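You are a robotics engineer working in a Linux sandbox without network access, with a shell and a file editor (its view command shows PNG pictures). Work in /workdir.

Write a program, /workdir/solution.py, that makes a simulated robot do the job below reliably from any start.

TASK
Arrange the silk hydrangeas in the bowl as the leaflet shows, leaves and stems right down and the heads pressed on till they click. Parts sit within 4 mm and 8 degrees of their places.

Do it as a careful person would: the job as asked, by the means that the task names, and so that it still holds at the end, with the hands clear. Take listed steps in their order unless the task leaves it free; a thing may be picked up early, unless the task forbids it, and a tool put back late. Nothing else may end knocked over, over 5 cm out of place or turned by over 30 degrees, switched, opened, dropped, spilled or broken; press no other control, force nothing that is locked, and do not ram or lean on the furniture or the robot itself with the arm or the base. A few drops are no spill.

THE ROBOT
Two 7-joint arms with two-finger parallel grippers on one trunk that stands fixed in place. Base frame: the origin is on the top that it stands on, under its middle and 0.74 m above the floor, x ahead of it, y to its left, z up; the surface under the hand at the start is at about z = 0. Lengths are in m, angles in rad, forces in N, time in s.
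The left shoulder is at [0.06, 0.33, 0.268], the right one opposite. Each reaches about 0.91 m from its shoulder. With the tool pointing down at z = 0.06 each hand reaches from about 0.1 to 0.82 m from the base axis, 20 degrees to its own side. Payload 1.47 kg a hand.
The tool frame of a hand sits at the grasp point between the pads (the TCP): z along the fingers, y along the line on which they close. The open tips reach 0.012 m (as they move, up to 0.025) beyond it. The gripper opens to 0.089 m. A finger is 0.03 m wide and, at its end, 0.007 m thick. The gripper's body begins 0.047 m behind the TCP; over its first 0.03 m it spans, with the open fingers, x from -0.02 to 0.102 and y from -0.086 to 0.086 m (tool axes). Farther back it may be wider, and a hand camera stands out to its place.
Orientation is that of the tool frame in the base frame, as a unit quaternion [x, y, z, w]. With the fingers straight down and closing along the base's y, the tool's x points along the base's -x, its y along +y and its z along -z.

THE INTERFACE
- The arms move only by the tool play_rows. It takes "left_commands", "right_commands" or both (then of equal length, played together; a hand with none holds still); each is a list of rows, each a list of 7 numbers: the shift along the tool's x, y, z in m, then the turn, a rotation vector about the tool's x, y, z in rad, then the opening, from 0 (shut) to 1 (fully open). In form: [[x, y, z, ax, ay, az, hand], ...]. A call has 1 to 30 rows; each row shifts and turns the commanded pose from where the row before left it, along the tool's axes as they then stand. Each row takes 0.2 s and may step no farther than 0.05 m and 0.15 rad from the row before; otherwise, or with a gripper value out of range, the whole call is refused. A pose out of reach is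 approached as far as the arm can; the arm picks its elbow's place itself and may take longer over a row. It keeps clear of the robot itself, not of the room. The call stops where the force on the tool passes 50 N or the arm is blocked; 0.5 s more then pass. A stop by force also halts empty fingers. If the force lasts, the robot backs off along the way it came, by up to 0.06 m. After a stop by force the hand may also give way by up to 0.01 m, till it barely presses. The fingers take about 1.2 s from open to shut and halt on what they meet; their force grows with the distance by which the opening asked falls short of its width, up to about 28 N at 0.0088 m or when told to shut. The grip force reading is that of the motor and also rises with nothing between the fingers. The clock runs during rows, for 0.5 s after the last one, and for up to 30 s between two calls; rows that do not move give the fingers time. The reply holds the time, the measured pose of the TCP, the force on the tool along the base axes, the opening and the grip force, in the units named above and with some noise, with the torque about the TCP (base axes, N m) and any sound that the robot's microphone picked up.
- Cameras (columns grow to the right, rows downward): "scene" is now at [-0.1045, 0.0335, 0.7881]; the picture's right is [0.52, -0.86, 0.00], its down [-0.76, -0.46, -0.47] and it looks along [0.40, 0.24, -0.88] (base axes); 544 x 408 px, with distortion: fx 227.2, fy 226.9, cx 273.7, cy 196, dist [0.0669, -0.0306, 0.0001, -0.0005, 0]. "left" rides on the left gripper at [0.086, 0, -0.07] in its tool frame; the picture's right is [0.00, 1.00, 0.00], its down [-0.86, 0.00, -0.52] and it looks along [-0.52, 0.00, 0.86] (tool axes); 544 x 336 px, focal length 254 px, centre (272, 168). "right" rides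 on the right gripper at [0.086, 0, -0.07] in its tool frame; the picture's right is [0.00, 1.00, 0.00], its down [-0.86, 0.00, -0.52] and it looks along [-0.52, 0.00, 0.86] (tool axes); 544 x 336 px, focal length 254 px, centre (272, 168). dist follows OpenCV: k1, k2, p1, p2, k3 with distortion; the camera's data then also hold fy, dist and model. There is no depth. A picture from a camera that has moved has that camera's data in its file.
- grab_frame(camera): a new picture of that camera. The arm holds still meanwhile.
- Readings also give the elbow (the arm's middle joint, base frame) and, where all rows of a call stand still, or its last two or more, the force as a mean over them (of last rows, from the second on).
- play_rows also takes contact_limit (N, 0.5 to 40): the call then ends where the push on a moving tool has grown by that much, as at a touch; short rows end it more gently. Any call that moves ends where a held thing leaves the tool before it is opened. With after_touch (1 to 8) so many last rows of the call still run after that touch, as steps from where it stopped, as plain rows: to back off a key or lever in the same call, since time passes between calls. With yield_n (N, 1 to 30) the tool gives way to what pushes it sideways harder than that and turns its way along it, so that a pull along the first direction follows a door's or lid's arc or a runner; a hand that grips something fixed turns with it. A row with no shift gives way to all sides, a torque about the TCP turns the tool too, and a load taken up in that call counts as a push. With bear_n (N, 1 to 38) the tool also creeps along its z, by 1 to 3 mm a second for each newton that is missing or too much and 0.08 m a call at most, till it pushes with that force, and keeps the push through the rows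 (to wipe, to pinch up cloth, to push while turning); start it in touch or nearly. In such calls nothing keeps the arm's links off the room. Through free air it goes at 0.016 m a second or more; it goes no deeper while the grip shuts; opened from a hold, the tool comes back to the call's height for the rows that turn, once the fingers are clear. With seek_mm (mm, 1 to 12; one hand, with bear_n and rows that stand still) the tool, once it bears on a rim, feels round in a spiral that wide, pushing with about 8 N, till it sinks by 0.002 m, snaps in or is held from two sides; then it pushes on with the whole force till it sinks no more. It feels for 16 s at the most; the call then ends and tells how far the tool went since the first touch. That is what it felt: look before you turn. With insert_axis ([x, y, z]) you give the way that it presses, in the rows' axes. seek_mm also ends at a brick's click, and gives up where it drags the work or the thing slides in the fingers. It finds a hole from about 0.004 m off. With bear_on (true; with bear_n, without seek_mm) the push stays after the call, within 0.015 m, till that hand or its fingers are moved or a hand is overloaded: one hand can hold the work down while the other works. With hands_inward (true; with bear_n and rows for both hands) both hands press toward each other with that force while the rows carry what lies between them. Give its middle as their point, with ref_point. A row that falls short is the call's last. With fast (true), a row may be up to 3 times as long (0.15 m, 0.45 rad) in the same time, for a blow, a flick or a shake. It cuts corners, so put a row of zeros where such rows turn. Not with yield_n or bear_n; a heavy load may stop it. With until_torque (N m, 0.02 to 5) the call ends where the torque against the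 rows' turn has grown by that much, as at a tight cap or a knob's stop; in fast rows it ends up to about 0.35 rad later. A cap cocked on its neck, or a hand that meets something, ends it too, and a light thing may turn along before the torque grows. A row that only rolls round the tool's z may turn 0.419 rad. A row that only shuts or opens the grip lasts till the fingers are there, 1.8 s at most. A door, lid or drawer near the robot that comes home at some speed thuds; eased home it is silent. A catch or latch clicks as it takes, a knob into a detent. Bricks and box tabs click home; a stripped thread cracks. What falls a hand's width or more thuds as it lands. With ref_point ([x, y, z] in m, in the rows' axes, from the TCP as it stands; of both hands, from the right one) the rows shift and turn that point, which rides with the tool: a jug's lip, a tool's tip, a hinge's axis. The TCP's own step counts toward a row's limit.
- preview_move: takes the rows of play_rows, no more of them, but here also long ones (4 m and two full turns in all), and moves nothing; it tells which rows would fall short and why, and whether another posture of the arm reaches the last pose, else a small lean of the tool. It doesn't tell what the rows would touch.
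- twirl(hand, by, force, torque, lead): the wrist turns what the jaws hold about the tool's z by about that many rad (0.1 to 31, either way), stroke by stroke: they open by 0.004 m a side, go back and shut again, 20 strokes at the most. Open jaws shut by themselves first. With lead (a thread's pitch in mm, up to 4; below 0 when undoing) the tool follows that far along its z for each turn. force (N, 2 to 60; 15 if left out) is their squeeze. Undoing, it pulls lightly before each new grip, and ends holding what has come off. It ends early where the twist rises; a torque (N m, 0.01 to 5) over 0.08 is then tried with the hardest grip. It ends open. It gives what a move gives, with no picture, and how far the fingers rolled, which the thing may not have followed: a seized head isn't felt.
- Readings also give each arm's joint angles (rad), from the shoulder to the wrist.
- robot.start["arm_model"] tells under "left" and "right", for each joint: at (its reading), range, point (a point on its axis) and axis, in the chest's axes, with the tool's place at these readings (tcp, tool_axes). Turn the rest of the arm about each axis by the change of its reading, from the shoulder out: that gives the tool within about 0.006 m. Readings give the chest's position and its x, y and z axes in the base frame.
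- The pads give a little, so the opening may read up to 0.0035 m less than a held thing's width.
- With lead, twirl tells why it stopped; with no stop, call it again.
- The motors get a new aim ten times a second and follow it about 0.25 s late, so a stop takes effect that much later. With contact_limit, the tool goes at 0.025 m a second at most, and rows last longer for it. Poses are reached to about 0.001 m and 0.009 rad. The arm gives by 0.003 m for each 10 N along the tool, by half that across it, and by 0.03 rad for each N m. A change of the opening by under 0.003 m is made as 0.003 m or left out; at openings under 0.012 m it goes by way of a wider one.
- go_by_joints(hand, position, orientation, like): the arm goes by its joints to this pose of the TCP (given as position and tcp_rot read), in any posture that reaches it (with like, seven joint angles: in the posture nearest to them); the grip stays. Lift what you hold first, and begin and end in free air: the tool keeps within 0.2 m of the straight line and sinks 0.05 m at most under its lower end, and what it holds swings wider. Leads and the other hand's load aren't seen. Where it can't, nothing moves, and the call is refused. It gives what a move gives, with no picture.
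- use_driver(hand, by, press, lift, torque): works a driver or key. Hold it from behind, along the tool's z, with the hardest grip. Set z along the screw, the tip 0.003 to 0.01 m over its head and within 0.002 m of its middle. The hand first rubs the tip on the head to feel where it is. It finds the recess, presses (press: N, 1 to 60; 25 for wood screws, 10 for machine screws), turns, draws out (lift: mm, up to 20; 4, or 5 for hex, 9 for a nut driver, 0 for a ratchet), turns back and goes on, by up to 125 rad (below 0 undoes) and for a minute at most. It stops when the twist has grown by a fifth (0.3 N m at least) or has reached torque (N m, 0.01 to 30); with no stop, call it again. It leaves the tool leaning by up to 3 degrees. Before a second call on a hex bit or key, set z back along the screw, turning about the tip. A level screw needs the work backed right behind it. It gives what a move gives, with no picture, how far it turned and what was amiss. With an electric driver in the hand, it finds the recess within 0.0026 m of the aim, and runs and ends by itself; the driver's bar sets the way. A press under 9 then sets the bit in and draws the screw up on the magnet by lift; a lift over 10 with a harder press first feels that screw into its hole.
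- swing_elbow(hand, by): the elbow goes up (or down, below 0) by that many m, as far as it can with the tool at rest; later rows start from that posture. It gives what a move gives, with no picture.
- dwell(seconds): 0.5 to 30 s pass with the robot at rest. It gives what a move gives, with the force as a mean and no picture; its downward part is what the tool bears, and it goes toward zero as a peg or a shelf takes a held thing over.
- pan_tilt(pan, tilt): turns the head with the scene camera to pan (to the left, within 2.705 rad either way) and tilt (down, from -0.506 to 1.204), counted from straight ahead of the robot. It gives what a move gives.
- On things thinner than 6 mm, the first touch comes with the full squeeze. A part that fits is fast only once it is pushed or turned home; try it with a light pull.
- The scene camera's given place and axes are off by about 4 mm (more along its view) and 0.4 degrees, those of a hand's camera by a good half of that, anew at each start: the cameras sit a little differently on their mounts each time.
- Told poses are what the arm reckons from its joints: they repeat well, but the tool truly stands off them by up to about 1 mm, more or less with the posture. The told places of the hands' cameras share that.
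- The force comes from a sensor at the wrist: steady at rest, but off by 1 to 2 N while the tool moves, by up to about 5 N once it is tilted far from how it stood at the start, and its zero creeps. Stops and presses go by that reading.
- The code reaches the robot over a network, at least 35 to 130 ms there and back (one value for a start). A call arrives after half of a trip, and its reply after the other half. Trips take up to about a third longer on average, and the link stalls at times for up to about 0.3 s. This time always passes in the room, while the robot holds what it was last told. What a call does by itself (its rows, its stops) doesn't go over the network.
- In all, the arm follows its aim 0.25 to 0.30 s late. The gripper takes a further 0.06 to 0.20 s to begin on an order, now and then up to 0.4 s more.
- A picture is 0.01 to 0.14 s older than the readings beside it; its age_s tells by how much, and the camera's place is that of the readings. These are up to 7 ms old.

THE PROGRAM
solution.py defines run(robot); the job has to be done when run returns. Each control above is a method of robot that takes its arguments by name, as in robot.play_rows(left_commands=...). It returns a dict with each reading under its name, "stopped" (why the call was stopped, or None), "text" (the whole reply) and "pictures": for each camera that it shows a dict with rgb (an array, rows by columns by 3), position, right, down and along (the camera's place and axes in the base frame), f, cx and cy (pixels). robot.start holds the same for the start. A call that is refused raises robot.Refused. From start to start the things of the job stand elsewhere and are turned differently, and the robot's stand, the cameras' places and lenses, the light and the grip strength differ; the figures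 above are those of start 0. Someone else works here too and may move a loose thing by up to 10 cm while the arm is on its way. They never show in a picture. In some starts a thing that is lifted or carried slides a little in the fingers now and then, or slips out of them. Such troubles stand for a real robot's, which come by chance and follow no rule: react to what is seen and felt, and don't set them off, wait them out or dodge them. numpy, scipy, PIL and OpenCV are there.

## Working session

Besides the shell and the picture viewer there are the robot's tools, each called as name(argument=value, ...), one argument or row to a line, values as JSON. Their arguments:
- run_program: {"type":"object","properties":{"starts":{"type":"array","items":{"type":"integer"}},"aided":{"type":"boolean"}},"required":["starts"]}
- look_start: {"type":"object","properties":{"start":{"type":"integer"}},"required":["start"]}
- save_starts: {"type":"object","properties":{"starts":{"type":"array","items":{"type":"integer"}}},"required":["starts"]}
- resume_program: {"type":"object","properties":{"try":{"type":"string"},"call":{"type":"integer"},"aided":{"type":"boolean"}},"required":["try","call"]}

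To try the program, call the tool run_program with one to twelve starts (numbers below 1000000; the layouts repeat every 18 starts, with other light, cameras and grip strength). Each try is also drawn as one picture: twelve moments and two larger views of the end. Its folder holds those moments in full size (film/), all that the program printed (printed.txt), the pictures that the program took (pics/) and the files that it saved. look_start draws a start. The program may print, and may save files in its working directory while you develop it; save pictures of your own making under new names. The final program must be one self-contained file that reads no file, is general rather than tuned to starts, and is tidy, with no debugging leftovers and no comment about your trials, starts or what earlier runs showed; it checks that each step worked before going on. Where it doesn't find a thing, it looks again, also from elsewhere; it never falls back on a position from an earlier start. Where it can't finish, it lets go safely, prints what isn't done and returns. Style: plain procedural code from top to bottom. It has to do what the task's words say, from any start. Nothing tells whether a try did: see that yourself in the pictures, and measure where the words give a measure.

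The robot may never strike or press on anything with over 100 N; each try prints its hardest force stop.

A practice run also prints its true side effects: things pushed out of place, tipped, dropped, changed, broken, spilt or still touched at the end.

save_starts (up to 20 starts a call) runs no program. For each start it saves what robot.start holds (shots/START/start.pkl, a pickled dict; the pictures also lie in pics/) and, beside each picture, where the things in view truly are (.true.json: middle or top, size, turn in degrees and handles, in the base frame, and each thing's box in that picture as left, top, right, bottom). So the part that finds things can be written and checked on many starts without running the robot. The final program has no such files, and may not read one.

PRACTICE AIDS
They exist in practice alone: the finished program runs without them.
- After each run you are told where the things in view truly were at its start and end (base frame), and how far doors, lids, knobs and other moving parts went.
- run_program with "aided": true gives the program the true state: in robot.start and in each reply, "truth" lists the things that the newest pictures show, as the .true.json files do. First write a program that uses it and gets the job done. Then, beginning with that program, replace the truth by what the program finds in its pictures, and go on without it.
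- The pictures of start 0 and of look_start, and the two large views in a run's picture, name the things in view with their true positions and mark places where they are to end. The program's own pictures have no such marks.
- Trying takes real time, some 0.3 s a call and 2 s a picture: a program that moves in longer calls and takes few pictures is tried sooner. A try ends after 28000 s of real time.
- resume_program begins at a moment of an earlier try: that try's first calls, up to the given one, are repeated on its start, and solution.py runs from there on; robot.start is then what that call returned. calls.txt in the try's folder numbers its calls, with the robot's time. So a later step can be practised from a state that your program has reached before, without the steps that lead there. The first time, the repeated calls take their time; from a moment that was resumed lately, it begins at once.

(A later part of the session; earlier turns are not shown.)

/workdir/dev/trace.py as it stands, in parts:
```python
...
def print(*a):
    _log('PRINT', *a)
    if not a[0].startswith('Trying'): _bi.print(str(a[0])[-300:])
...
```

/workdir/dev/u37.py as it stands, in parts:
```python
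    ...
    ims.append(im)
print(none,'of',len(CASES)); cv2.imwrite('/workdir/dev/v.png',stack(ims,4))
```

run_program(
  starts=[360,361,362,363,364,365,366,367,368,369,370,371],
)

```text
start 360: the program ran to its end; ended at 782 s after 595 calls; force stops 0; side effects: none; picture: runs/032_start360/film.png
truly, at the start (base frame, m): hydrangea leaf middle [0.407, 0.05, 0.027], turned -1.0 degrees; hydrangea leaf middle [0.373, -0.032, 0.038], turned -180.0 degrees; hydrangea leaf middle [0.373, -0.096, 0.038], turned -180.0 degrees; hydrangea leaf middle [0.261, 0.032, 0.038], turned -180.0 degrees; hydrangea leaf middle [0.261, -0.032, 0.038], turned -180.0 degrees; hydrangea leaf middle [0.244, -0.133, 0.019], turned 30.0 degrees; long stem middle [0.402, 0.098, 0.07], turned -90.0 degrees; short stem middle [0.222, 0.098, 0.052], turned -90.0 degrees; short stem middle [0.252, 0.098, 0.052], turned -90.0 degrees; short stem middle [0.282, 0.098, 0.052], turned -90.0 degrees; short stem middle [0.312, 0.098, 0.052], turned -90.0 degrees; short stem middle [0.342, 0.098, 0.052], turned -90.0 degrees; short stem middle [0.372, 0.098, 0.052], turned -90.0 degrees; pink hydrangea head middle [0.322, 0.583, 0.049], turned -90.0 degrees; blue hydrangea head middle [0.402, 0.583, 0.049], turned -90.0 degrees; white hydrangea head middle [0.322, 0.663, 0.049], turned -90.0 degrees
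truly, at the end (base frame, m): hydrangea leaf middle [0.297, 0.171, 0.074], turned -90.0 degrees; hydrangea leaf middle [0.297, 0.406, 0.074], turned 90.0 degrees; hydrangea leaf middle [0.399, 0.347, 0.074], turned 30.0 degrees; hydrangea leaf middle [0.195, 0.347, 0.074], turned 150.0 degrees; hydrangea leaf middle [0.195, 0.229, 0.074], turned -150.0 degrees; hydrangea leaf middle [0.399, 0.23, 0.074], turned -30.0 degrees; long stem middle [0.297, 0.288, 0.099], turned -90.0 degrees; short stem middle [0.327, 0.236, 0.081], turned -119.0 degrees; short stem middle [0.267, 0.236, 0.081], turned -62.0 degrees; short stem middle [0.357, 0.288, 0.081], turned 7.0 degrees; short stem middle [0.237, 0.288, 0.081], turned -151.0 degrees; pink hydrangea head middle [0.296, 0.288, 0.165], turned -91.0 degrees; white hydrangea head middle [0.237, 0.288, 0.129], turned -91.0 degrees; blue hydrangea head middle [0.267, 0.34, 0.129], turned -60.0 degrees; white hydrangea head middle [0.327, 0.34, 0.129], turned -90.0 degrees; blue hydrangea head middle [0.267, 0.237, 0.129], turned -122.0 degrees
Trying again: the leaf slipped out of the left hand.
Trying again: the leaf shifted in the fingers.
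The arrangement is complete.

start 361: the program ran to its end; ended at 737 s after 510 calls; force stops 0; side effects: none; picture: runs/032_start361/film.png
truly, at the start (base frame, m): hydrangea leaf middle [0.373, 0.032, 0.038], turned 180.0 degrees; hydrangea leaf middle [0.373, -0.032, 0.038], turned 180.0 degrees; hydrangea leaf middle [0.373, -0.096, 0.038], turned 180.0 degrees; hydrangea leaf middle [0.261, 0.032, 0.038], turned 180.0 degrees; hydrangea leaf middle [0.261, -0.032, 0.038], turned 180.0 degrees; hydrangea leaf middle [0.261, -0.096, 0.038], turned 180.0 degrees; long stem middle [0.402, 0.098, 0.07], turned -90.0 degrees; short stem middle [0.222, 0.098, 0.052], turned -90.0 degrees; short stem middle [0.252, 0.098, 0.052], turned -90.0 degrees; short stem middle [0.282, 0.098, 0.052], turned -90.0 degrees; short stem middle [0.312, 0.098, 0.052], turned -90.0 degrees; short stem middle [0.342, 0.098, 0.052], turned -90.0 degrees; short stem middle [0.372, 0.098, 0.052], turned -90.0 degrees; pink hydrangea head middle [0.322, 0.583, 0.049], turned -90.0 degrees; white hydrangea head middle [0.242, 0.663, 0.049], turned -90.0 degrees; blue hydrangea head middle [0.402, 0.583, 0.049], turned -90.0 degrees
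truly, at the end (base frame, m): hydrangea leaf middle [0.399, 0.229, 0.074], turned -30.0 degrees; hydrangea leaf middle [0.298, 0.405, 0.074], turned 90.0 degrees; hydrangea leaf middle [0.399, 0.346, 0.074], turned 30.0 degrees; hydrangea leaf middle [0.196, 0.229, 0.074], turned -150.0 degrees; hydrangea leaf middle [0.195, 0.347, 0.074], turned 150.0 degrees; hydrangea leaf middle [0.297, 0.17, 0.074], turned -90.0 degrees; long stem middle [0.297, 0.288, 0.099], turned -89.0 degrees; short stem middle [0.237, 0.288, 0.081], turned -135.0 degrees; short stem middle [0.327, 0.236, 0.081], turned -59.0 degrees; short stem middle [0.267, 0.236, 0.081], turned -61.0 degrees; short stem middle [0.357, 0.288, 0.081], turned -150.0 degrees; pink hydrangea head middle [0.297, 0.288, 0.165], turned -90.0 degrees; white hydrangea head middle [0.328, 0.34, 0.129], turned -90.0 degrees; blue hydrangea head middle [0.267, 0.34, 0.129], turned -60.0 degrees; white hydrangea head middle [0.237, 0.288, 0.129], turned -90.0 degrees; blue hydrangea head middle [0.267, 0.236, 0.129], turned -121.0 degrees
Trying again: the short stem shifted in the fingers.
The arrangement is complete.

start 362: the program ran to its end; ended at 877 s after 646 calls; force stops 0; side effects: none; picture: runs/032_start362/film.png
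truly, at the start (base frame, m): hydrangea leaf middle [0.373, 0.032, 0.038], turned -180.0 degrees; hydrangea leaf middle [0.373, -0.032, 0.038], turned -180.0 degrees; hydrangea leaf middle [0.373, -0.096, 0.038], turned -180.0 degrees; hydrangea leaf middle [0.261, 0.032, 0.038], turned -180.0 degrees; hydrangea leaf middle [0.261, -0.032, 0.038], turned -180.0 degrees; hydrangea leaf middle [0.261, -0.096, 0.038], turned -180.0 degrees; long stem middle [0.402, 0.098, 0.07], turned -90.0 degrees; short stem middle [0.222, 0.098, 0.052], turned -90.0 degrees; short stem middle [0.252, 0.098, 0.052], turned -90.0 degrees; short stem middle [0.282, 0.098, 0.052], turned -90.0 degrees; short stem middle [0.312, 0.098, 0.052], turned -90.0 degrees; short stem middle [0.342, 0.098, 0.052], turned -90.0 degrees; short stem middle [0.372, 0.098, 0.052], turned -90.0 degrees; pink hydrangea head middle [0.322, 0.583, 0.049], turned -90.0 degrees; blue hydrangea head middle [0.402, 0.583, 0.049], turned -90.0 degrees; white hydrangea head middle [0.322, 0.663, 0.049], turned -90.0 degrees
truly, at the end (base frame, m): hydrangea leaf middle [0.195, 0.23, 0.074], turned -150.0 degrees; hydrangea leaf middle [0.297, 0.406, 0.074], turned 90.0 degrees; hydrangea leaf middle [0.399, 0.229, 0.074], turned -30.0 degrees; hydrangea leaf middle [0.195, 0.347, 0.074], turned 150.0 degrees; hydrangea leaf middle [0.297, 0.17, 0.074], turned -90.0 degrees; hydrangea leaf middle [0.399, 0.347, 0.074], turned 30.0 degrees; long stem middle [0.296, 0.288, 0.099], turned -90.0 degrees; short stem middle [0.357, 0.288, 0.081], turned 123.0 degrees; short stem middle [0.327, 0.34, 0.081], turned -88.0 degrees; short stem middle [0.327, 0.236, 0.081], turned -59.0 degrees; short stem middle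 [0.267, 0.236, 0.081], turned -61.0 degrees; short stem middle [0.267, 0.34, 0.081], turned -107.0 degrees; pink hydrangea head middle [0.296, 0.288, 0.165], turned 56.0 degrees; white hydrangea head middle [0.327, 0.34, 0.129], turned -90.0 degrees; blue hydrangea head middle [0.267, 0.341, 0.129], turned -60.0 degrees; white hydrangea head middle [0.237, 0.288, 0.129], turned -90.0 degrees
Trying again: the leaf shifted in the fingers.
Trying again: the pink head slipped out of the left hand.
The arrangement is complete.

start 363: the program ran to its end; ended at 676 s after 492 calls; force stops 0; side effects: none; picture: runs/032_start363/film.png
truly, at the start (base frame, m): hydrangea leaf middle [0.373, 0.032, 0.038], turned -180.0 degrees; hydrangea leaf middle [0.373, -0.032, 0.038], turned -180.0 degrees; hydrangea leaf middle [0.373, -0.096, 0.038], turned -180.0 degrees; hydrangea leaf middle [0.261, 0.032, 0.038], turned -180.0 degrees; hydrangea leaf middle [0.261, -0.032, 0.038], turned -180.0 degrees; hydrangea leaf middle [0.261, -0.096, 0.038], turned -180.0 degrees; long stem middle [0.402, 0.098, 0.07], turned -90.0 degrees; short stem middle [0.252, 0.098, 0.052], turned -90.0 degrees; short stem middle [0.312, 0.098, 0.052], turned -90.0 degrees; short stem middle [0.342, 0.098, 0.052], turned -90.0 degrees; short stem middle [0.372, 0.098, 0.052], turned -90.0 degrees; pink hydrangea head middle [0.322, 0.583, 0.049], turned -90.0 degrees; blue hydrangea head middle [0.402, 0.583, 0.049], turned -90.0 degrees; white hydrangea head middle [0.322, 0.663, 0.049], turned -90.0 degrees; white hydrangea head middle [0.322, 0.503, 0.049], turned -90.0 degrees; flower bowl middle [0.297, 0.288, 0.046], turned -90.0 degrees
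truly, at the end (base frame, m): hydrangea leaf middle [0.195, 0.347, 0.074], turned 150.0 degrees; hydrangea leaf middle [0.297, 0.17, 0.074], turned -90.0 degrees; hydrangea leaf middle [0.399, 0.229, 0.074], turned -30.0 degrees; hydrangea leaf middle [0.297, 0.406, 0.074], turned 90.0 degrees; hydrangea leaf middle [0.195, 0.229, 0.074], turned -150.0 degrees; hydrangea leaf middle [0.399, 0.347, 0.074], turned 30.0 degrees; long stem middle [0.297, 0.288, 0.099], turned -90.0 degrees; short stem middle [0.327, 0.236, 0.081], turned -119.0 degrees; short stem middle [0.267, 0.236, 0.081], turned -61.0 degrees; short stem middle [0.237, 0.288, 0.081], turned -31.0 degrees; short stem middle [0.357, 0.288, 0.081], turned -45.0 degrees; pink hydrangea head middle [0.297, 0.288, 0.165], turned -99.0 degrees; white hydrangea head middle [0.237, 0.288, 0.129], turned -90.0 degrees; blue hydrangea head middle [0.267, 0.34, 0.129], turned -60.0 degrees; white hydrangea head middle [0.327, 0.34, 0.129], turned -90.0 degrees; blue hydrangea head middle [0.267, 0.236, 0.129], turned -120.0 degrees
The arrangement is complete.

start 364: the program ran to its end; ended at 712 s after 499 calls; force stops 0; side effects: none; picture: runs/032_start364/film.png
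truly, at the start (base frame, m): hydrangea leaf middle [0.373, 0.032, 0.038], turned -180.0 degrees; hydrangea leaf middle [0.373, -0.032, 0.038], turned -180.0 degrees; hydrangea leaf middle [0.486, -0.053, 0.023], turned -103.0 degrees; hydrangea leaf middle [0.261, 0.032, 0.038], turned -180.0 degrees; hydrangea leaf middle [0.261, -0.032, 0.038], turned 180.0 degrees; hydrangea leaf middle [0.261, -0.096, 0.038], turned -180.0 degrees; long stem middle [0.402, 0.098, 0.07], turned -90.0 degrees; short stem middle [0.222, 0.098, 0.052], turned -90.0 degrees; short stem middle [0.252, 0.098, 0.052], turned -90.0 degrees; short stem middle [0.282, 0.098, 0.052], turned -90.0 degrees; short stem middle [0.312, 0.098, 0.052], turned -90.0 degrees; short stem middle [0.342, 0.098, 0.052], turned -90.0 degrees; short stem middle [0.372, 0.098, 0.052], turned -90.0 degrees; pink hydrangea head middle [0.322, 0.583, 0.049], turned -90.0 degrees; white hydrangea head middle [0.242, 0.663, 0.049], turned -90.0 degrees; blue hydrangea head middle [0.402, 0.583, 0.049], turned -90.0 degrees
truly, at the end (base frame, m): hydrangea leaf middle [0.399, 0.346, 0.074], turned 30.0 degrees; hydrangea leaf middle [0.297, 0.405, 0.074], turned 90.0 degrees; hydrangea leaf middle [0.399, 0.229, 0.074], turned -30.0 degrees; hydrangea leaf middle [0.196, 0.229, 0.074], turned -150.0 degrees; hydrangea leaf middle [0.195, 0.346, 0.074], turned 150.0 degrees; hydrangea leaf middle [0.298, 0.17, 0.074], turned -90.0 degrees; long stem middle [0.297, 0.288, 0.099], turned -90.0 degrees; short stem middle [0.237, 0.288, 0.081], turned -30.0 degrees; short stem middle [0.327, 0.236, 0.081], turned -58.0 degrees; short stem middle [0.267, 0.236, 0.081], turned -61.0 degrees; short stem middle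 [0.358, 0.288, 0.081], turned 150.0 degrees; pink hydrangea head middle [0.297, 0.288, 0.165], turned -90.0 degrees; white hydrangea head middle [0.327, 0.34, 0.129], turned -91.0 degrees; blue hydrangea head middle [0.267, 0.34, 0.129], turned -60.0 degrees; white hydrangea head middle [0.237, 0.288, 0.129], turned -90.0 degrees; blue hydrangea head middle [0.267, 0.236, 0.129], turned -128.0 degrees
The arrangement is complete.

start 365: the program ran to its end; ended at 676 s after 499 calls; force stops 0; side effects: none; picture: runs/032_start365/film.png
truly, at the start (base frame, m): hydrangea leaf middle [0.47, 0.058, 0.016], turned 169.0 degrees; hydrangea leaf middle [0.373, -0.032, 0.038], turned 180.0 degrees; hydrangea leaf middle [0.373, -0.096, 0.038], turned 180.0 degrees; hydrangea leaf middle [0.261, 0.032, 0.038], turned 180.0 degrees; hydrangea leaf middle [0.261, -0.032, 0.038], turned 180.0 degrees; hydrangea leaf middle [0.261, -0.096, 0.038], turned 180.0 degrees; long stem middle [0.402, 0.098, 0.07], turned -90.0 degrees; pink hydrangea head middle [0.322, 0.583, 0.049], turned -90.0 degrees; blue hydrangea head middle [0.402, 0.583, 0.049], turned -90.0 degrees; white hydrangea head middle [0.322, 0.663, 0.049], turned -90.0 degrees; blue hydrangea head middle [0.242, 0.503, 0.049], turned -90.0 degrees; white hydrangea head middle [0.322, 0.503, 0.049], turned -90.0 degrees; flower bowl middle [0.297, 0.288, 0.046], turned -90.0 degrees; leaflet middle [0.629, 0.371, 0.133], turned -89.0 degrees; purple face cloth middle [0.606, -0.021, 0.027], its own corners [[0.63, 0.092, 0.003], [0.665, -0.027, 0.005], [0.569, -0.134, 0.003], [0.666, 0.001, 0.039]], 22% lying open; flower work board middle [0.357, 0.288, 0.019], turned -90.0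 degrees
truly, at the end (base frame, m): hydrangea leaf middle [0.195, 0.346, 0.074], turned 150.0 degrees; hydrangea leaf middle [0.297, 0.17, 0.074], turned -90.0 degrees; hydrangea leaf middle [0.399, 0.229, 0.074], turned -30.0 degrees; hydrangea leaf middle [0.195, 0.229, 0.074], turned -150.0 degrees; hydrangea leaf middle [0.297, 0.405, 0.074], turned 90.0 degrees; hydrangea leaf middle [0.398, 0.347, 0.074], turned 30.0 degrees; long stem middle [0.297, 0.288, 0.099], turned -90.0 degrees; short stem middle [0.356, 0.288, 0.081], turned 30.0 degrees; short stem middle [0.327, 0.236, 0.081], turned -60.0 degrees; short stem middle [0.267, 0.235, 0.081], turned -61.0 degrees; short stem middle [0.237, 0.288, 0.081], turned -45.0 degrees; pink hydrangea head middle [0.297, 0.288, 0.165], turned -90.0 degrees; white hydrangea head middle [0.237, 0.288, 0.129], turned -90.0 degrees; blue hydrangea head middle [0.266, 0.34, 0.129], turned -60.0 degrees; white hydrangea head middle [0.327, 0.34, 0.129], turned -90.0 degrees; blue hydrangea head middle [0.267, 0.236, 0.129], turned -120.0 degrees
The arrangement is complete.

start 366: the program ran to its end; ended at 677 s after 504 calls; force stops 0; side effects: none; picture: runs/032_start366/film.png
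truly, at the start (base frame, m): hydrangea leaf middle [0.482, 0.067, 0.016], turned 3.0 degrees; hydrangea leaf middle [0.482, -0.058, 0.023], turned -97.0 degrees; hydrangea leaf middle [0.373, -0.096, 0.038], turned 180.0 degrees; hydrangea leaf middle [0.261, 0.032, 0.038], turned 180.0 degrees; hydrangea leaf middle [0.261, -0.032, 0.038], turned 180.0 degrees; hydrangea leaf middle [0.261, -0.096, 0.038], turned 180.0 degrees; long stem middle [0.402, 0.098, 0.07], turned -90.0 degrees; short stem middle [0.312, 0.098, 0.052], turned -90.0 degrees; short stem middle [0.342, 0.098, 0.052], turned -90.0 degrees; short stem middle [0.372, 0.098, 0.052], turned -90.0 degrees; pink hydrangea head middle [0.322, 0.583, 0.049], turned -90.0 degrees; white hydrangea head middle [0.242, 0.663, 0.049], turned -90.0 degrees; blue hydrangea head middle [0.402, 0.583, 0.049], turned -90.0 degrees; white hydrangea head middle [0.322, 0.663, 0.049], turned -90.0 degrees; blue hydrangea head middle [0.242, 0.503, 0.049], turned -90.0 degrees; white hydrangea head middle [0.322, 0.503, 0.049], turned -90.0 degrees
truly, at the end (base frame, m): hydrangea leaf middle [0.399, 0.229, 0.074], turned -30.0 degrees; hydrangea leaf middle [0.399, 0.347, 0.074], turned 30.0 degrees; hydrangea leaf middle [0.298, 0.17, 0.074], turned -90.0 degrees; hydrangea leaf middle [0.196, 0.229, 0.074], turned -150.0 degrees; hydrangea leaf middle [0.195, 0.347, 0.074], turned 150.0 degrees; hydrangea leaf middle [0.297, 0.405, 0.074], turned 90.0 degrees; long stem middle [0.297, 0.288, 0.099], turned -90.0 degrees; short stem middle [0.237, 0.288, 0.081], turned -45.0 degrees; short stem middle [0.327, 0.236, 0.081], turned -120.0 degrees; short stem middle [0.267, 0.236, 0.081], turned -61.0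 degrees; short stem middle [0.357, 0.288, 0.081], turned -151.0 degrees; pink hydrangea head middle [0.297, 0.289, 0.165], turned -90.0 degrees; white hydrangea head middle [0.327, 0.34, 0.129], turned -91.0 degrees; blue hydrangea head middle [0.267, 0.34, 0.129], turned -69.0 degrees; white hydrangea head middle [0.237, 0.288, 0.129], turned -90.0 degrees; blue hydrangea head middle [0.267, 0.236, 0.129], turned -120.0 degrees
Trying again: the short stem shifted in the fingers.
The arrangement is complete.

start 367: the program ran to its end; ended at 723 s after 526 calls; force stops 0; side effects: none; picture: runs/032_start367/film.png
truly, at the start (base frame, m): hydrangea leaf middle [0.373, 0.032, 0.038], turned 180.0 degrees; hydrangea leaf middle [0.373, -0.032, 0.038], turned 180.0 degrees; hydrangea leaf middle [0.372, -0.179, 0.022], turned -31.0 degrees; hydrangea leaf middle [0.261, 0.032, 0.038], turned 180.0 degrees; hydrangea leaf middle [0.261, -0.032, 0.038], turned 180.0 degrees; hydrangea leaf middle [0.261, -0.096, 0.038], turned 180.0 degrees; long stem middle [0.402, 0.098, 0.07], turned -90.0 degrees; short stem middle [0.222, 0.098, 0.052], turned -90.0 degrees; short stem middle [0.252, 0.098, 0.052], turned -90.0 degrees; short stem middle [0.282, 0.098, 0.052], turned -90.0 degrees; short stem middle [0.312, 0.098, 0.052], turned -90.0 degrees; short stem middle [0.342, 0.098, 0.052], turned -90.0 degrees; short stem middle [0.372, 0.098, 0.052], turned -90.0 degrees; pink hydrangea head middle [0.322, 0.583, 0.049], turned -90.0 degrees; white hydrangea head middle [0.242, 0.663, 0.049], turned -90.0 degrees; blue hydrangea head middle [0.402, 0.583, 0.049], turned -90.0 degrees
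truly, at the end (base frame, m): hydrangea leaf middle [0.195, 0.229, 0.074], turned -150.0 degrees; hydrangea leaf middle [0.195, 0.347, 0.074], turned 150.0 degrees; hydrangea leaf middle [0.399, 0.229, 0.074], turned -30.0 degrees; hydrangea leaf middle [0.297, 0.406, 0.074], turned 90.0 degrees; hydrangea leaf middle [0.297, 0.17, 0.074], turned -90.0 degrees; hydrangea leaf middle [0.399, 0.346, 0.074], turned 30.0 degrees; long stem middle [0.297, 0.288, 0.099], turned -90.0 degrees; short stem middle [0.327, 0.236, 0.081], turned -60.0 degrees; short stem middle [0.267, 0.236, 0.081], turned -61.0 degrees; short stem middle [0.237, 0.288, 0.081], turned 30.0 degrees; short stem middle [0.356, 0.288, 0.081], turned 30.0 degrees; pink hydrangea head middle [0.298, 0.288, 0.165], turned -90.0 degrees; white hydrangea head middle [0.327, 0.34, 0.129], turned -90.0 degrees; blue hydrangea head middle [0.267, 0.34, 0.129], turned -61.0 degrees; white hydrangea head middle [0.237, 0.288, 0.129], turned -90.0 degrees; blue hydrangea head middle [0.267, 0.236, 0.129], turned -120.0 degrees
The arrangement is complete.

start 368: the program ran to its end; ended at 764 s after 553 calls; force stops 0; side effects: none; picture: runs/032_start368/film.png
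truly, at the start (base frame, m): hydrangea leaf middle [0.48, 0.016, 0.016], turned -160.0 degrees; hydrangea leaf middle [0.373, -0.032, 0.038], turned 180.0 degrees; hydrangea leaf middle [0.373, -0.096, 0.038], turned 180.0 degrees; hydrangea leaf middle [0.261, 0.032, 0.038], turned 180.0 degrees; hydrangea leaf middle [0.261, -0.032, 0.038], turned 180.0 degrees; hydrangea leaf middle [0.218, -0.123, 0.009], turned 140.0 degrees; long stem middle [0.402, 0.098, 0.07], turned -90.0 degrees; short stem middle [0.222, 0.098, 0.052], turned -90.0 degrees; short stem middle [0.252, 0.098, 0.052], turned -90.0 degrees; short stem middle [0.282, 0.098, 0.052], turned -90.0 degrees; short stem middle [0.312, 0.098, 0.052], turned -90.0 degrees; short stem middle [0.342, 0.098, 0.052], turned -90.0 degrees; short stem middle [0.372, 0.098, 0.052], turned -90.0 degrees; pink hydrangea head middle [0.322, 0.583, 0.049], turned -90.0 degrees; blue hydrangea head middle [0.402, 0.583, 0.049], turned -90.0 degrees; white hydrangea head middle [0.322, 0.663, 0.049], turned -90.0 degrees
truly, at the end (base frame, m): hydrangea leaf middle [0.195, 0.347, 0.074], turned 150.0 degrees; hydrangea leaf middle [0.297, 0.17, 0.074], turned -90.0 degrees; hydrangea leaf middle [0.399, 0.346, 0.074], turned 30.0 degrees; hydrangea leaf middle [0.195, 0.23, 0.074], turned -150.0 degrees; hydrangea leaf middle [0.297, 0.406, 0.074], turned 90.0 degrees; hydrangea leaf middle [0.399, 0.229, 0.074], turned -30.0 degrees; long stem middle [0.297, 0.288, 0.099], turned -90.0 degrees; short stem middle [0.357, 0.288, 0.081], turned -30.0 degrees; short stem middle [0.327, 0.236, 0.081], turned -74.0 degrees; short stem middle [0.267, 0.236, 0.081], turned -61.0 degrees; short stem middle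 [0.237, 0.289, 0.081], turned -95.0 degrees; pink hydrangea head middle [0.297, 0.288, 0.165], turned -90.0 degrees; white hydrangea head middle [0.237, 0.289, 0.129], turned -90.0 degrees; blue hydrangea head middle [0.267, 0.34, 0.129], turned -60.0 degrees; white hydrangea head middle [0.327, 0.34, 0.129], turned -90.0 degrees; blue hydrangea head middle [0.267, 0.236, 0.129], turned -121.0 degrees
Trying again: the leaf shifted in the fingers.
Trying again: the long stem shifted in the fingers.
Trying again: the short stem shifted in the fingers.
The arrangement is complete.

start 369: the program ran to its end; ended at 765 s after 539 calls; force stops 0; side effects: none; picture: runs/032_start369/film.png
truly, at the start (base frame, m): hydrangea leaf middle [0.373, 0.032, 0.038], turned -180.0 degrees; hydrangea leaf middle [0.5, -0.026, 0.016], turned 60.0 degrees; hydrangea leaf middle [0.373, -0.096, 0.038], turned -180.0 degrees; hydrangea leaf middle [0.261, 0.032, 0.038], turned -180.0 degrees; hydrangea leaf middle [0.261, -0.032, 0.038], turned -180.0 degrees; hydrangea leaf middle [0.261, -0.096, 0.038], turned -180.0 degrees; long stem middle [0.402, 0.098, 0.07], turned -90.0 degrees; short stem middle [0.222, 0.098, 0.052], turned -90.0 degrees; short stem middle [0.252, 0.098, 0.052], turned -90.0 degrees; short stem middle [0.282, 0.098, 0.052], turned -90.0 degrees; short stem middle [0.312, 0.098, 0.052], turned -90.0 degrees; short stem middle [0.342, 0.098, 0.052], turned -90.0 degrees; short stem middle [0.372, 0.098, 0.052], turned -90.0 degrees; pink hydrangea head middle [0.322, 0.583, 0.049], turned -90.0 degrees; white hydrangea head middle [0.242, 0.663, 0.049], turned -90.0 degrees; blue hydrangea head middle [0.402, 0.583,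 0.049], turned -90.0 degrees
truly, at the end (base frame, m): hydrangea leaf middle [0.399, 0.347, 0.074], turned 30.0 degrees; hydrangea leaf middle [0.399, 0.23, 0.074], turned -30.0 degrees; hydrangea leaf middle [0.297, 0.17, 0.074], turned -90.0 degrees; hydrangea leaf middle [0.195, 0.347, 0.074], turned 150.0 degrees; hydrangea leaf middle [0.195, 0.229, 0.074], turned -150.0 degrees; hydrangea leaf middle [0.297, 0.406, 0.074], turned 90.0 degrees; long stem middle [0.297, 0.288, 0.099], turned -90.0 degrees; short stem middle [0.237, 0.288, 0.081], turned -150.0 degrees; short stem middle [0.327, 0.236, 0.081], turned -119.0 degrees; short stem middle [0.267, 0.236, 0.081], turned -63.0 degrees; short stem middle [0.357, 0.288, 0.081], turned -151.0 degrees; pink hydrangea head middle [0.297, 0.288, 0.165], turned -90.0 degrees; white hydrangea head middle [0.237, 0.288, 0.129], turned -90.0 degrees; blue hydrangea head middle [0.267, 0.34, 0.129], turned -60.0 degrees; white hydrangea head middle [0.327, 0.341, 0.129], turned -90.0 degrees; blue hydrangea head middle [0.267, 0.236, 0.129], turned -121.0 degrees
The arrangement is complete.

start 370: the program ran to its end; ended at 719 s after 508 calls; force stops 0; side effects: none; picture: runs/032_start370/film.png
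truly, at the start (base frame, m): hydrangea leaf middle [0.373, 0.032, 0.038], turned 180.0 degrees; hydrangea leaf middle [0.373, -0.032, 0.038], turned 180.0 degrees; hydrangea leaf middle [0.477, -0.044, 0.023], turned 65.0 degrees; hydrangea leaf middle [0.261, 0.032, 0.038], turned 180.0 degrees; hydrangea leaf middle [0.261, -0.032, 0.038], turned 180.0 degrees; hydrangea leaf middle [0.261, -0.096, 0.038], turned 180.0 degrees; long stem middle [0.402, 0.098, 0.07], turned -90.0 degrees; short stem middle [0.312, 0.098, 0.052], turned -90.0 degrees; short stem middle [0.342, 0.098, 0.052], turned -90.0 degrees; short stem middle [0.372, 0.098, 0.052], turned -90.0 degrees; pink hydrangea head middle [0.322, 0.583, 0.049], turned -90.0 degrees; white hydrangea head middle [0.242, 0.663, 0.049], turned -90.0 degrees; blue hydrangea head middle [0.402, 0.583, 0.049], turned -90.0 degrees; white hydrangea head middle [0.322, 0.663, 0.049], turned -90.0 degrees; blue hydrangea head middle [0.242, 0.503, 0.049], turned -90.0 degrees; white hydrangea head middle [0.322, 0.503, 0.049], turned -90.0 degrees
truly, at the end (base frame, m): hydrangea leaf middle [0.399, 0.347, 0.074], turned 30.0 degrees; hydrangea leaf middle [0.297, 0.406, 0.074], turned 90.0 degrees; hydrangea leaf middle [0.399, 0.23, 0.074], turned -30.0 degrees; hydrangea leaf middle [0.195, 0.347, 0.074], turned 150.0 degrees; hydrangea leaf middle [0.196, 0.229, 0.074], turned -150.0 degrees; hydrangea leaf middle [0.297, 0.17, 0.074], turned -90.0 degrees; long stem middle [0.297, 0.288, 0.099], turned -90.0 degrees; short stem middle [0.327, 0.236, 0.081], turned -1.0 degrees; short stem middle [0.267, 0.236, 0.081], turned -60.0 degrees; short stem middle [0.358, 0.288, 0.081], turned -150.0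 degrees; short stem middle [0.237, 0.288, 0.081], turned -150.0 degrees; pink hydrangea head middle [0.297, 0.288, 0.165], turned -90.0 degrees; white hydrangea head middle [0.327, 0.34, 0.129], turned -90.0 degrees; blue hydrangea head middle [0.358, 0.288, 0.129], turned -180.0 degrees; white hydrangea head middle [0.237, 0.288, 0.129], turned -90.0 degrees; blue hydrangea head middle [0.267, 0.236, 0.129], turned -120.0 degrees
Trying again: the short stem shifted in the fingers.
The arrangement is complete.

start 371: the program ran to its end; ended at 733 s after 504 calls; force stops 0; side effects: none; picture: runs/032_start371/film.png
truly, at the start (base frame, m): hydrangea leaf middle [0.373, 0.032, 0.038], turned 180.0 degrees; hydrangea leaf middle [0.477, 0.003, 0.016], turned -174.0 degrees; hydrangea leaf middle [0.373, -0.096, 0.038], turned 180.0 degrees; hydrangea leaf middle [0.261, 0.032, 0.038], turned 180.0 degrees; hydrangea leaf middle [0.261, -0.032, 0.038], turned 180.0 degrees; hydrangea leaf middle [0.261, -0.096, 0.038], turned 180.0 degrees; long stem middle [0.402, 0.098, 0.07], turned -90.0 degrees; short stem middle [0.372, 0.098, 0.052], turned -90.0 degrees; pink hydrangea head middle [0.322, 0.583, 0.049], turned -90.0 degrees; white hydrangea head middle [0.242, 0.663, 0.049], turned -90.0 degrees; blue hydrangea head middle [0.402, 0.583, 0.049], turned -90.0 degrees; white hydrangea head middle [0.322, 0.663, 0.049], turned -90.0 degrees; blue hydrangea head middle [0.242, 0.503, 0.049], turned -90.0 degrees; white hydrangea head middle [0.322, 0.503, 0.049], turned -90.0 degrees; blue hydrangea head middle [0.242, 0.583, 0.049], turned -90.0 degrees; purple face cloth middle [0.606, -0.021, 0.027], its own corners [[0.63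, 0.092, 0.003], [0.665, -0.027, 0.005], [0.569, -0.134, 0.003], [0.666, 0.001, 0.039]], 22% lying open
truly, at the end (base frame, m): hydrangea leaf middle [0.196, 0.229, 0.074], turned -150.0 degrees; hydrangea leaf middle [0.195, 0.347, 0.074], turned 150.0 degrees; hydrangea leaf middle [0.399, 0.347, 0.074], turned 30.0 degrees; hydrangea leaf middle [0.297, 0.405, 0.074], turned 90.0 degrees; hydrangea leaf middle [0.297, 0.17, 0.074], turned -90.0 degrees; hydrangea leaf middle [0.399, 0.229, 0.074], turned -30.0 degrees; long stem middle [0.297, 0.287, 0.099], turned -89.0 degrees; short stem middle [0.358, 0.288, 0.081], turned -149.0 degrees; short stem middle [0.327, 0.236, 0.081], turned -118.0 degrees; short stem middle [0.267, 0.236, 0.081], turned -61.0 degrees; short stem middle [0.237, 0.287, 0.081], turned -44.0 degrees; pink hydrangea head middle [0.297, 0.287, 0.165], turned -90.0 degrees; white hydrangea head middle [0.327, 0.34, 0.129], turned -90.0 degrees; blue hydrangea head middle [0.267, 0.34, 0.129], turned -60.0 degrees; white hydrangea head middle [0.237, 0.287, 0.129], turned -90.0 degrees; blue hydrangea head middle [0.267, 0.236, 0.129], turned -120.0 degrees
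The arrangement is complete.
```

```bash
cd /workdir; ls runs/032_start362/film; python3 - <<'EOF'
import cv2, glob, numpy as np
im=cv2.imread('/workdir/runs/032_start362/film.png'); print(im.shape)
ims=[]
for s in range(360,372):
    fs=sorted((f for f in glob.glob(f'/workdir/runs/032_start{s}/pics/*.png')),key=lambda f:int(f.split('/')[-1].split('_')[0]))
    i=cv2.imread(fs[-2])[::-1,::-1][20:320,110:434].copy(); cv2.putText(i,str(s),(4,18),0,0.6,(255,255,0),2); ims.append(i)
cv2.imwrite('/workdir/dev/v.png',np.vstack([np.hstack(ims[k:k+4]) for k in (0,4,8)]))
EOF
```

```text
00_0s.png
01_43s.png
02_81s.png
03_105s.png
04_146s.png
05_206s.png
06_288s.png
07_398s.png
08_550s.png
09_644s.png
10_753s.png
11_877s.png
(1000, 1280, 3)
```

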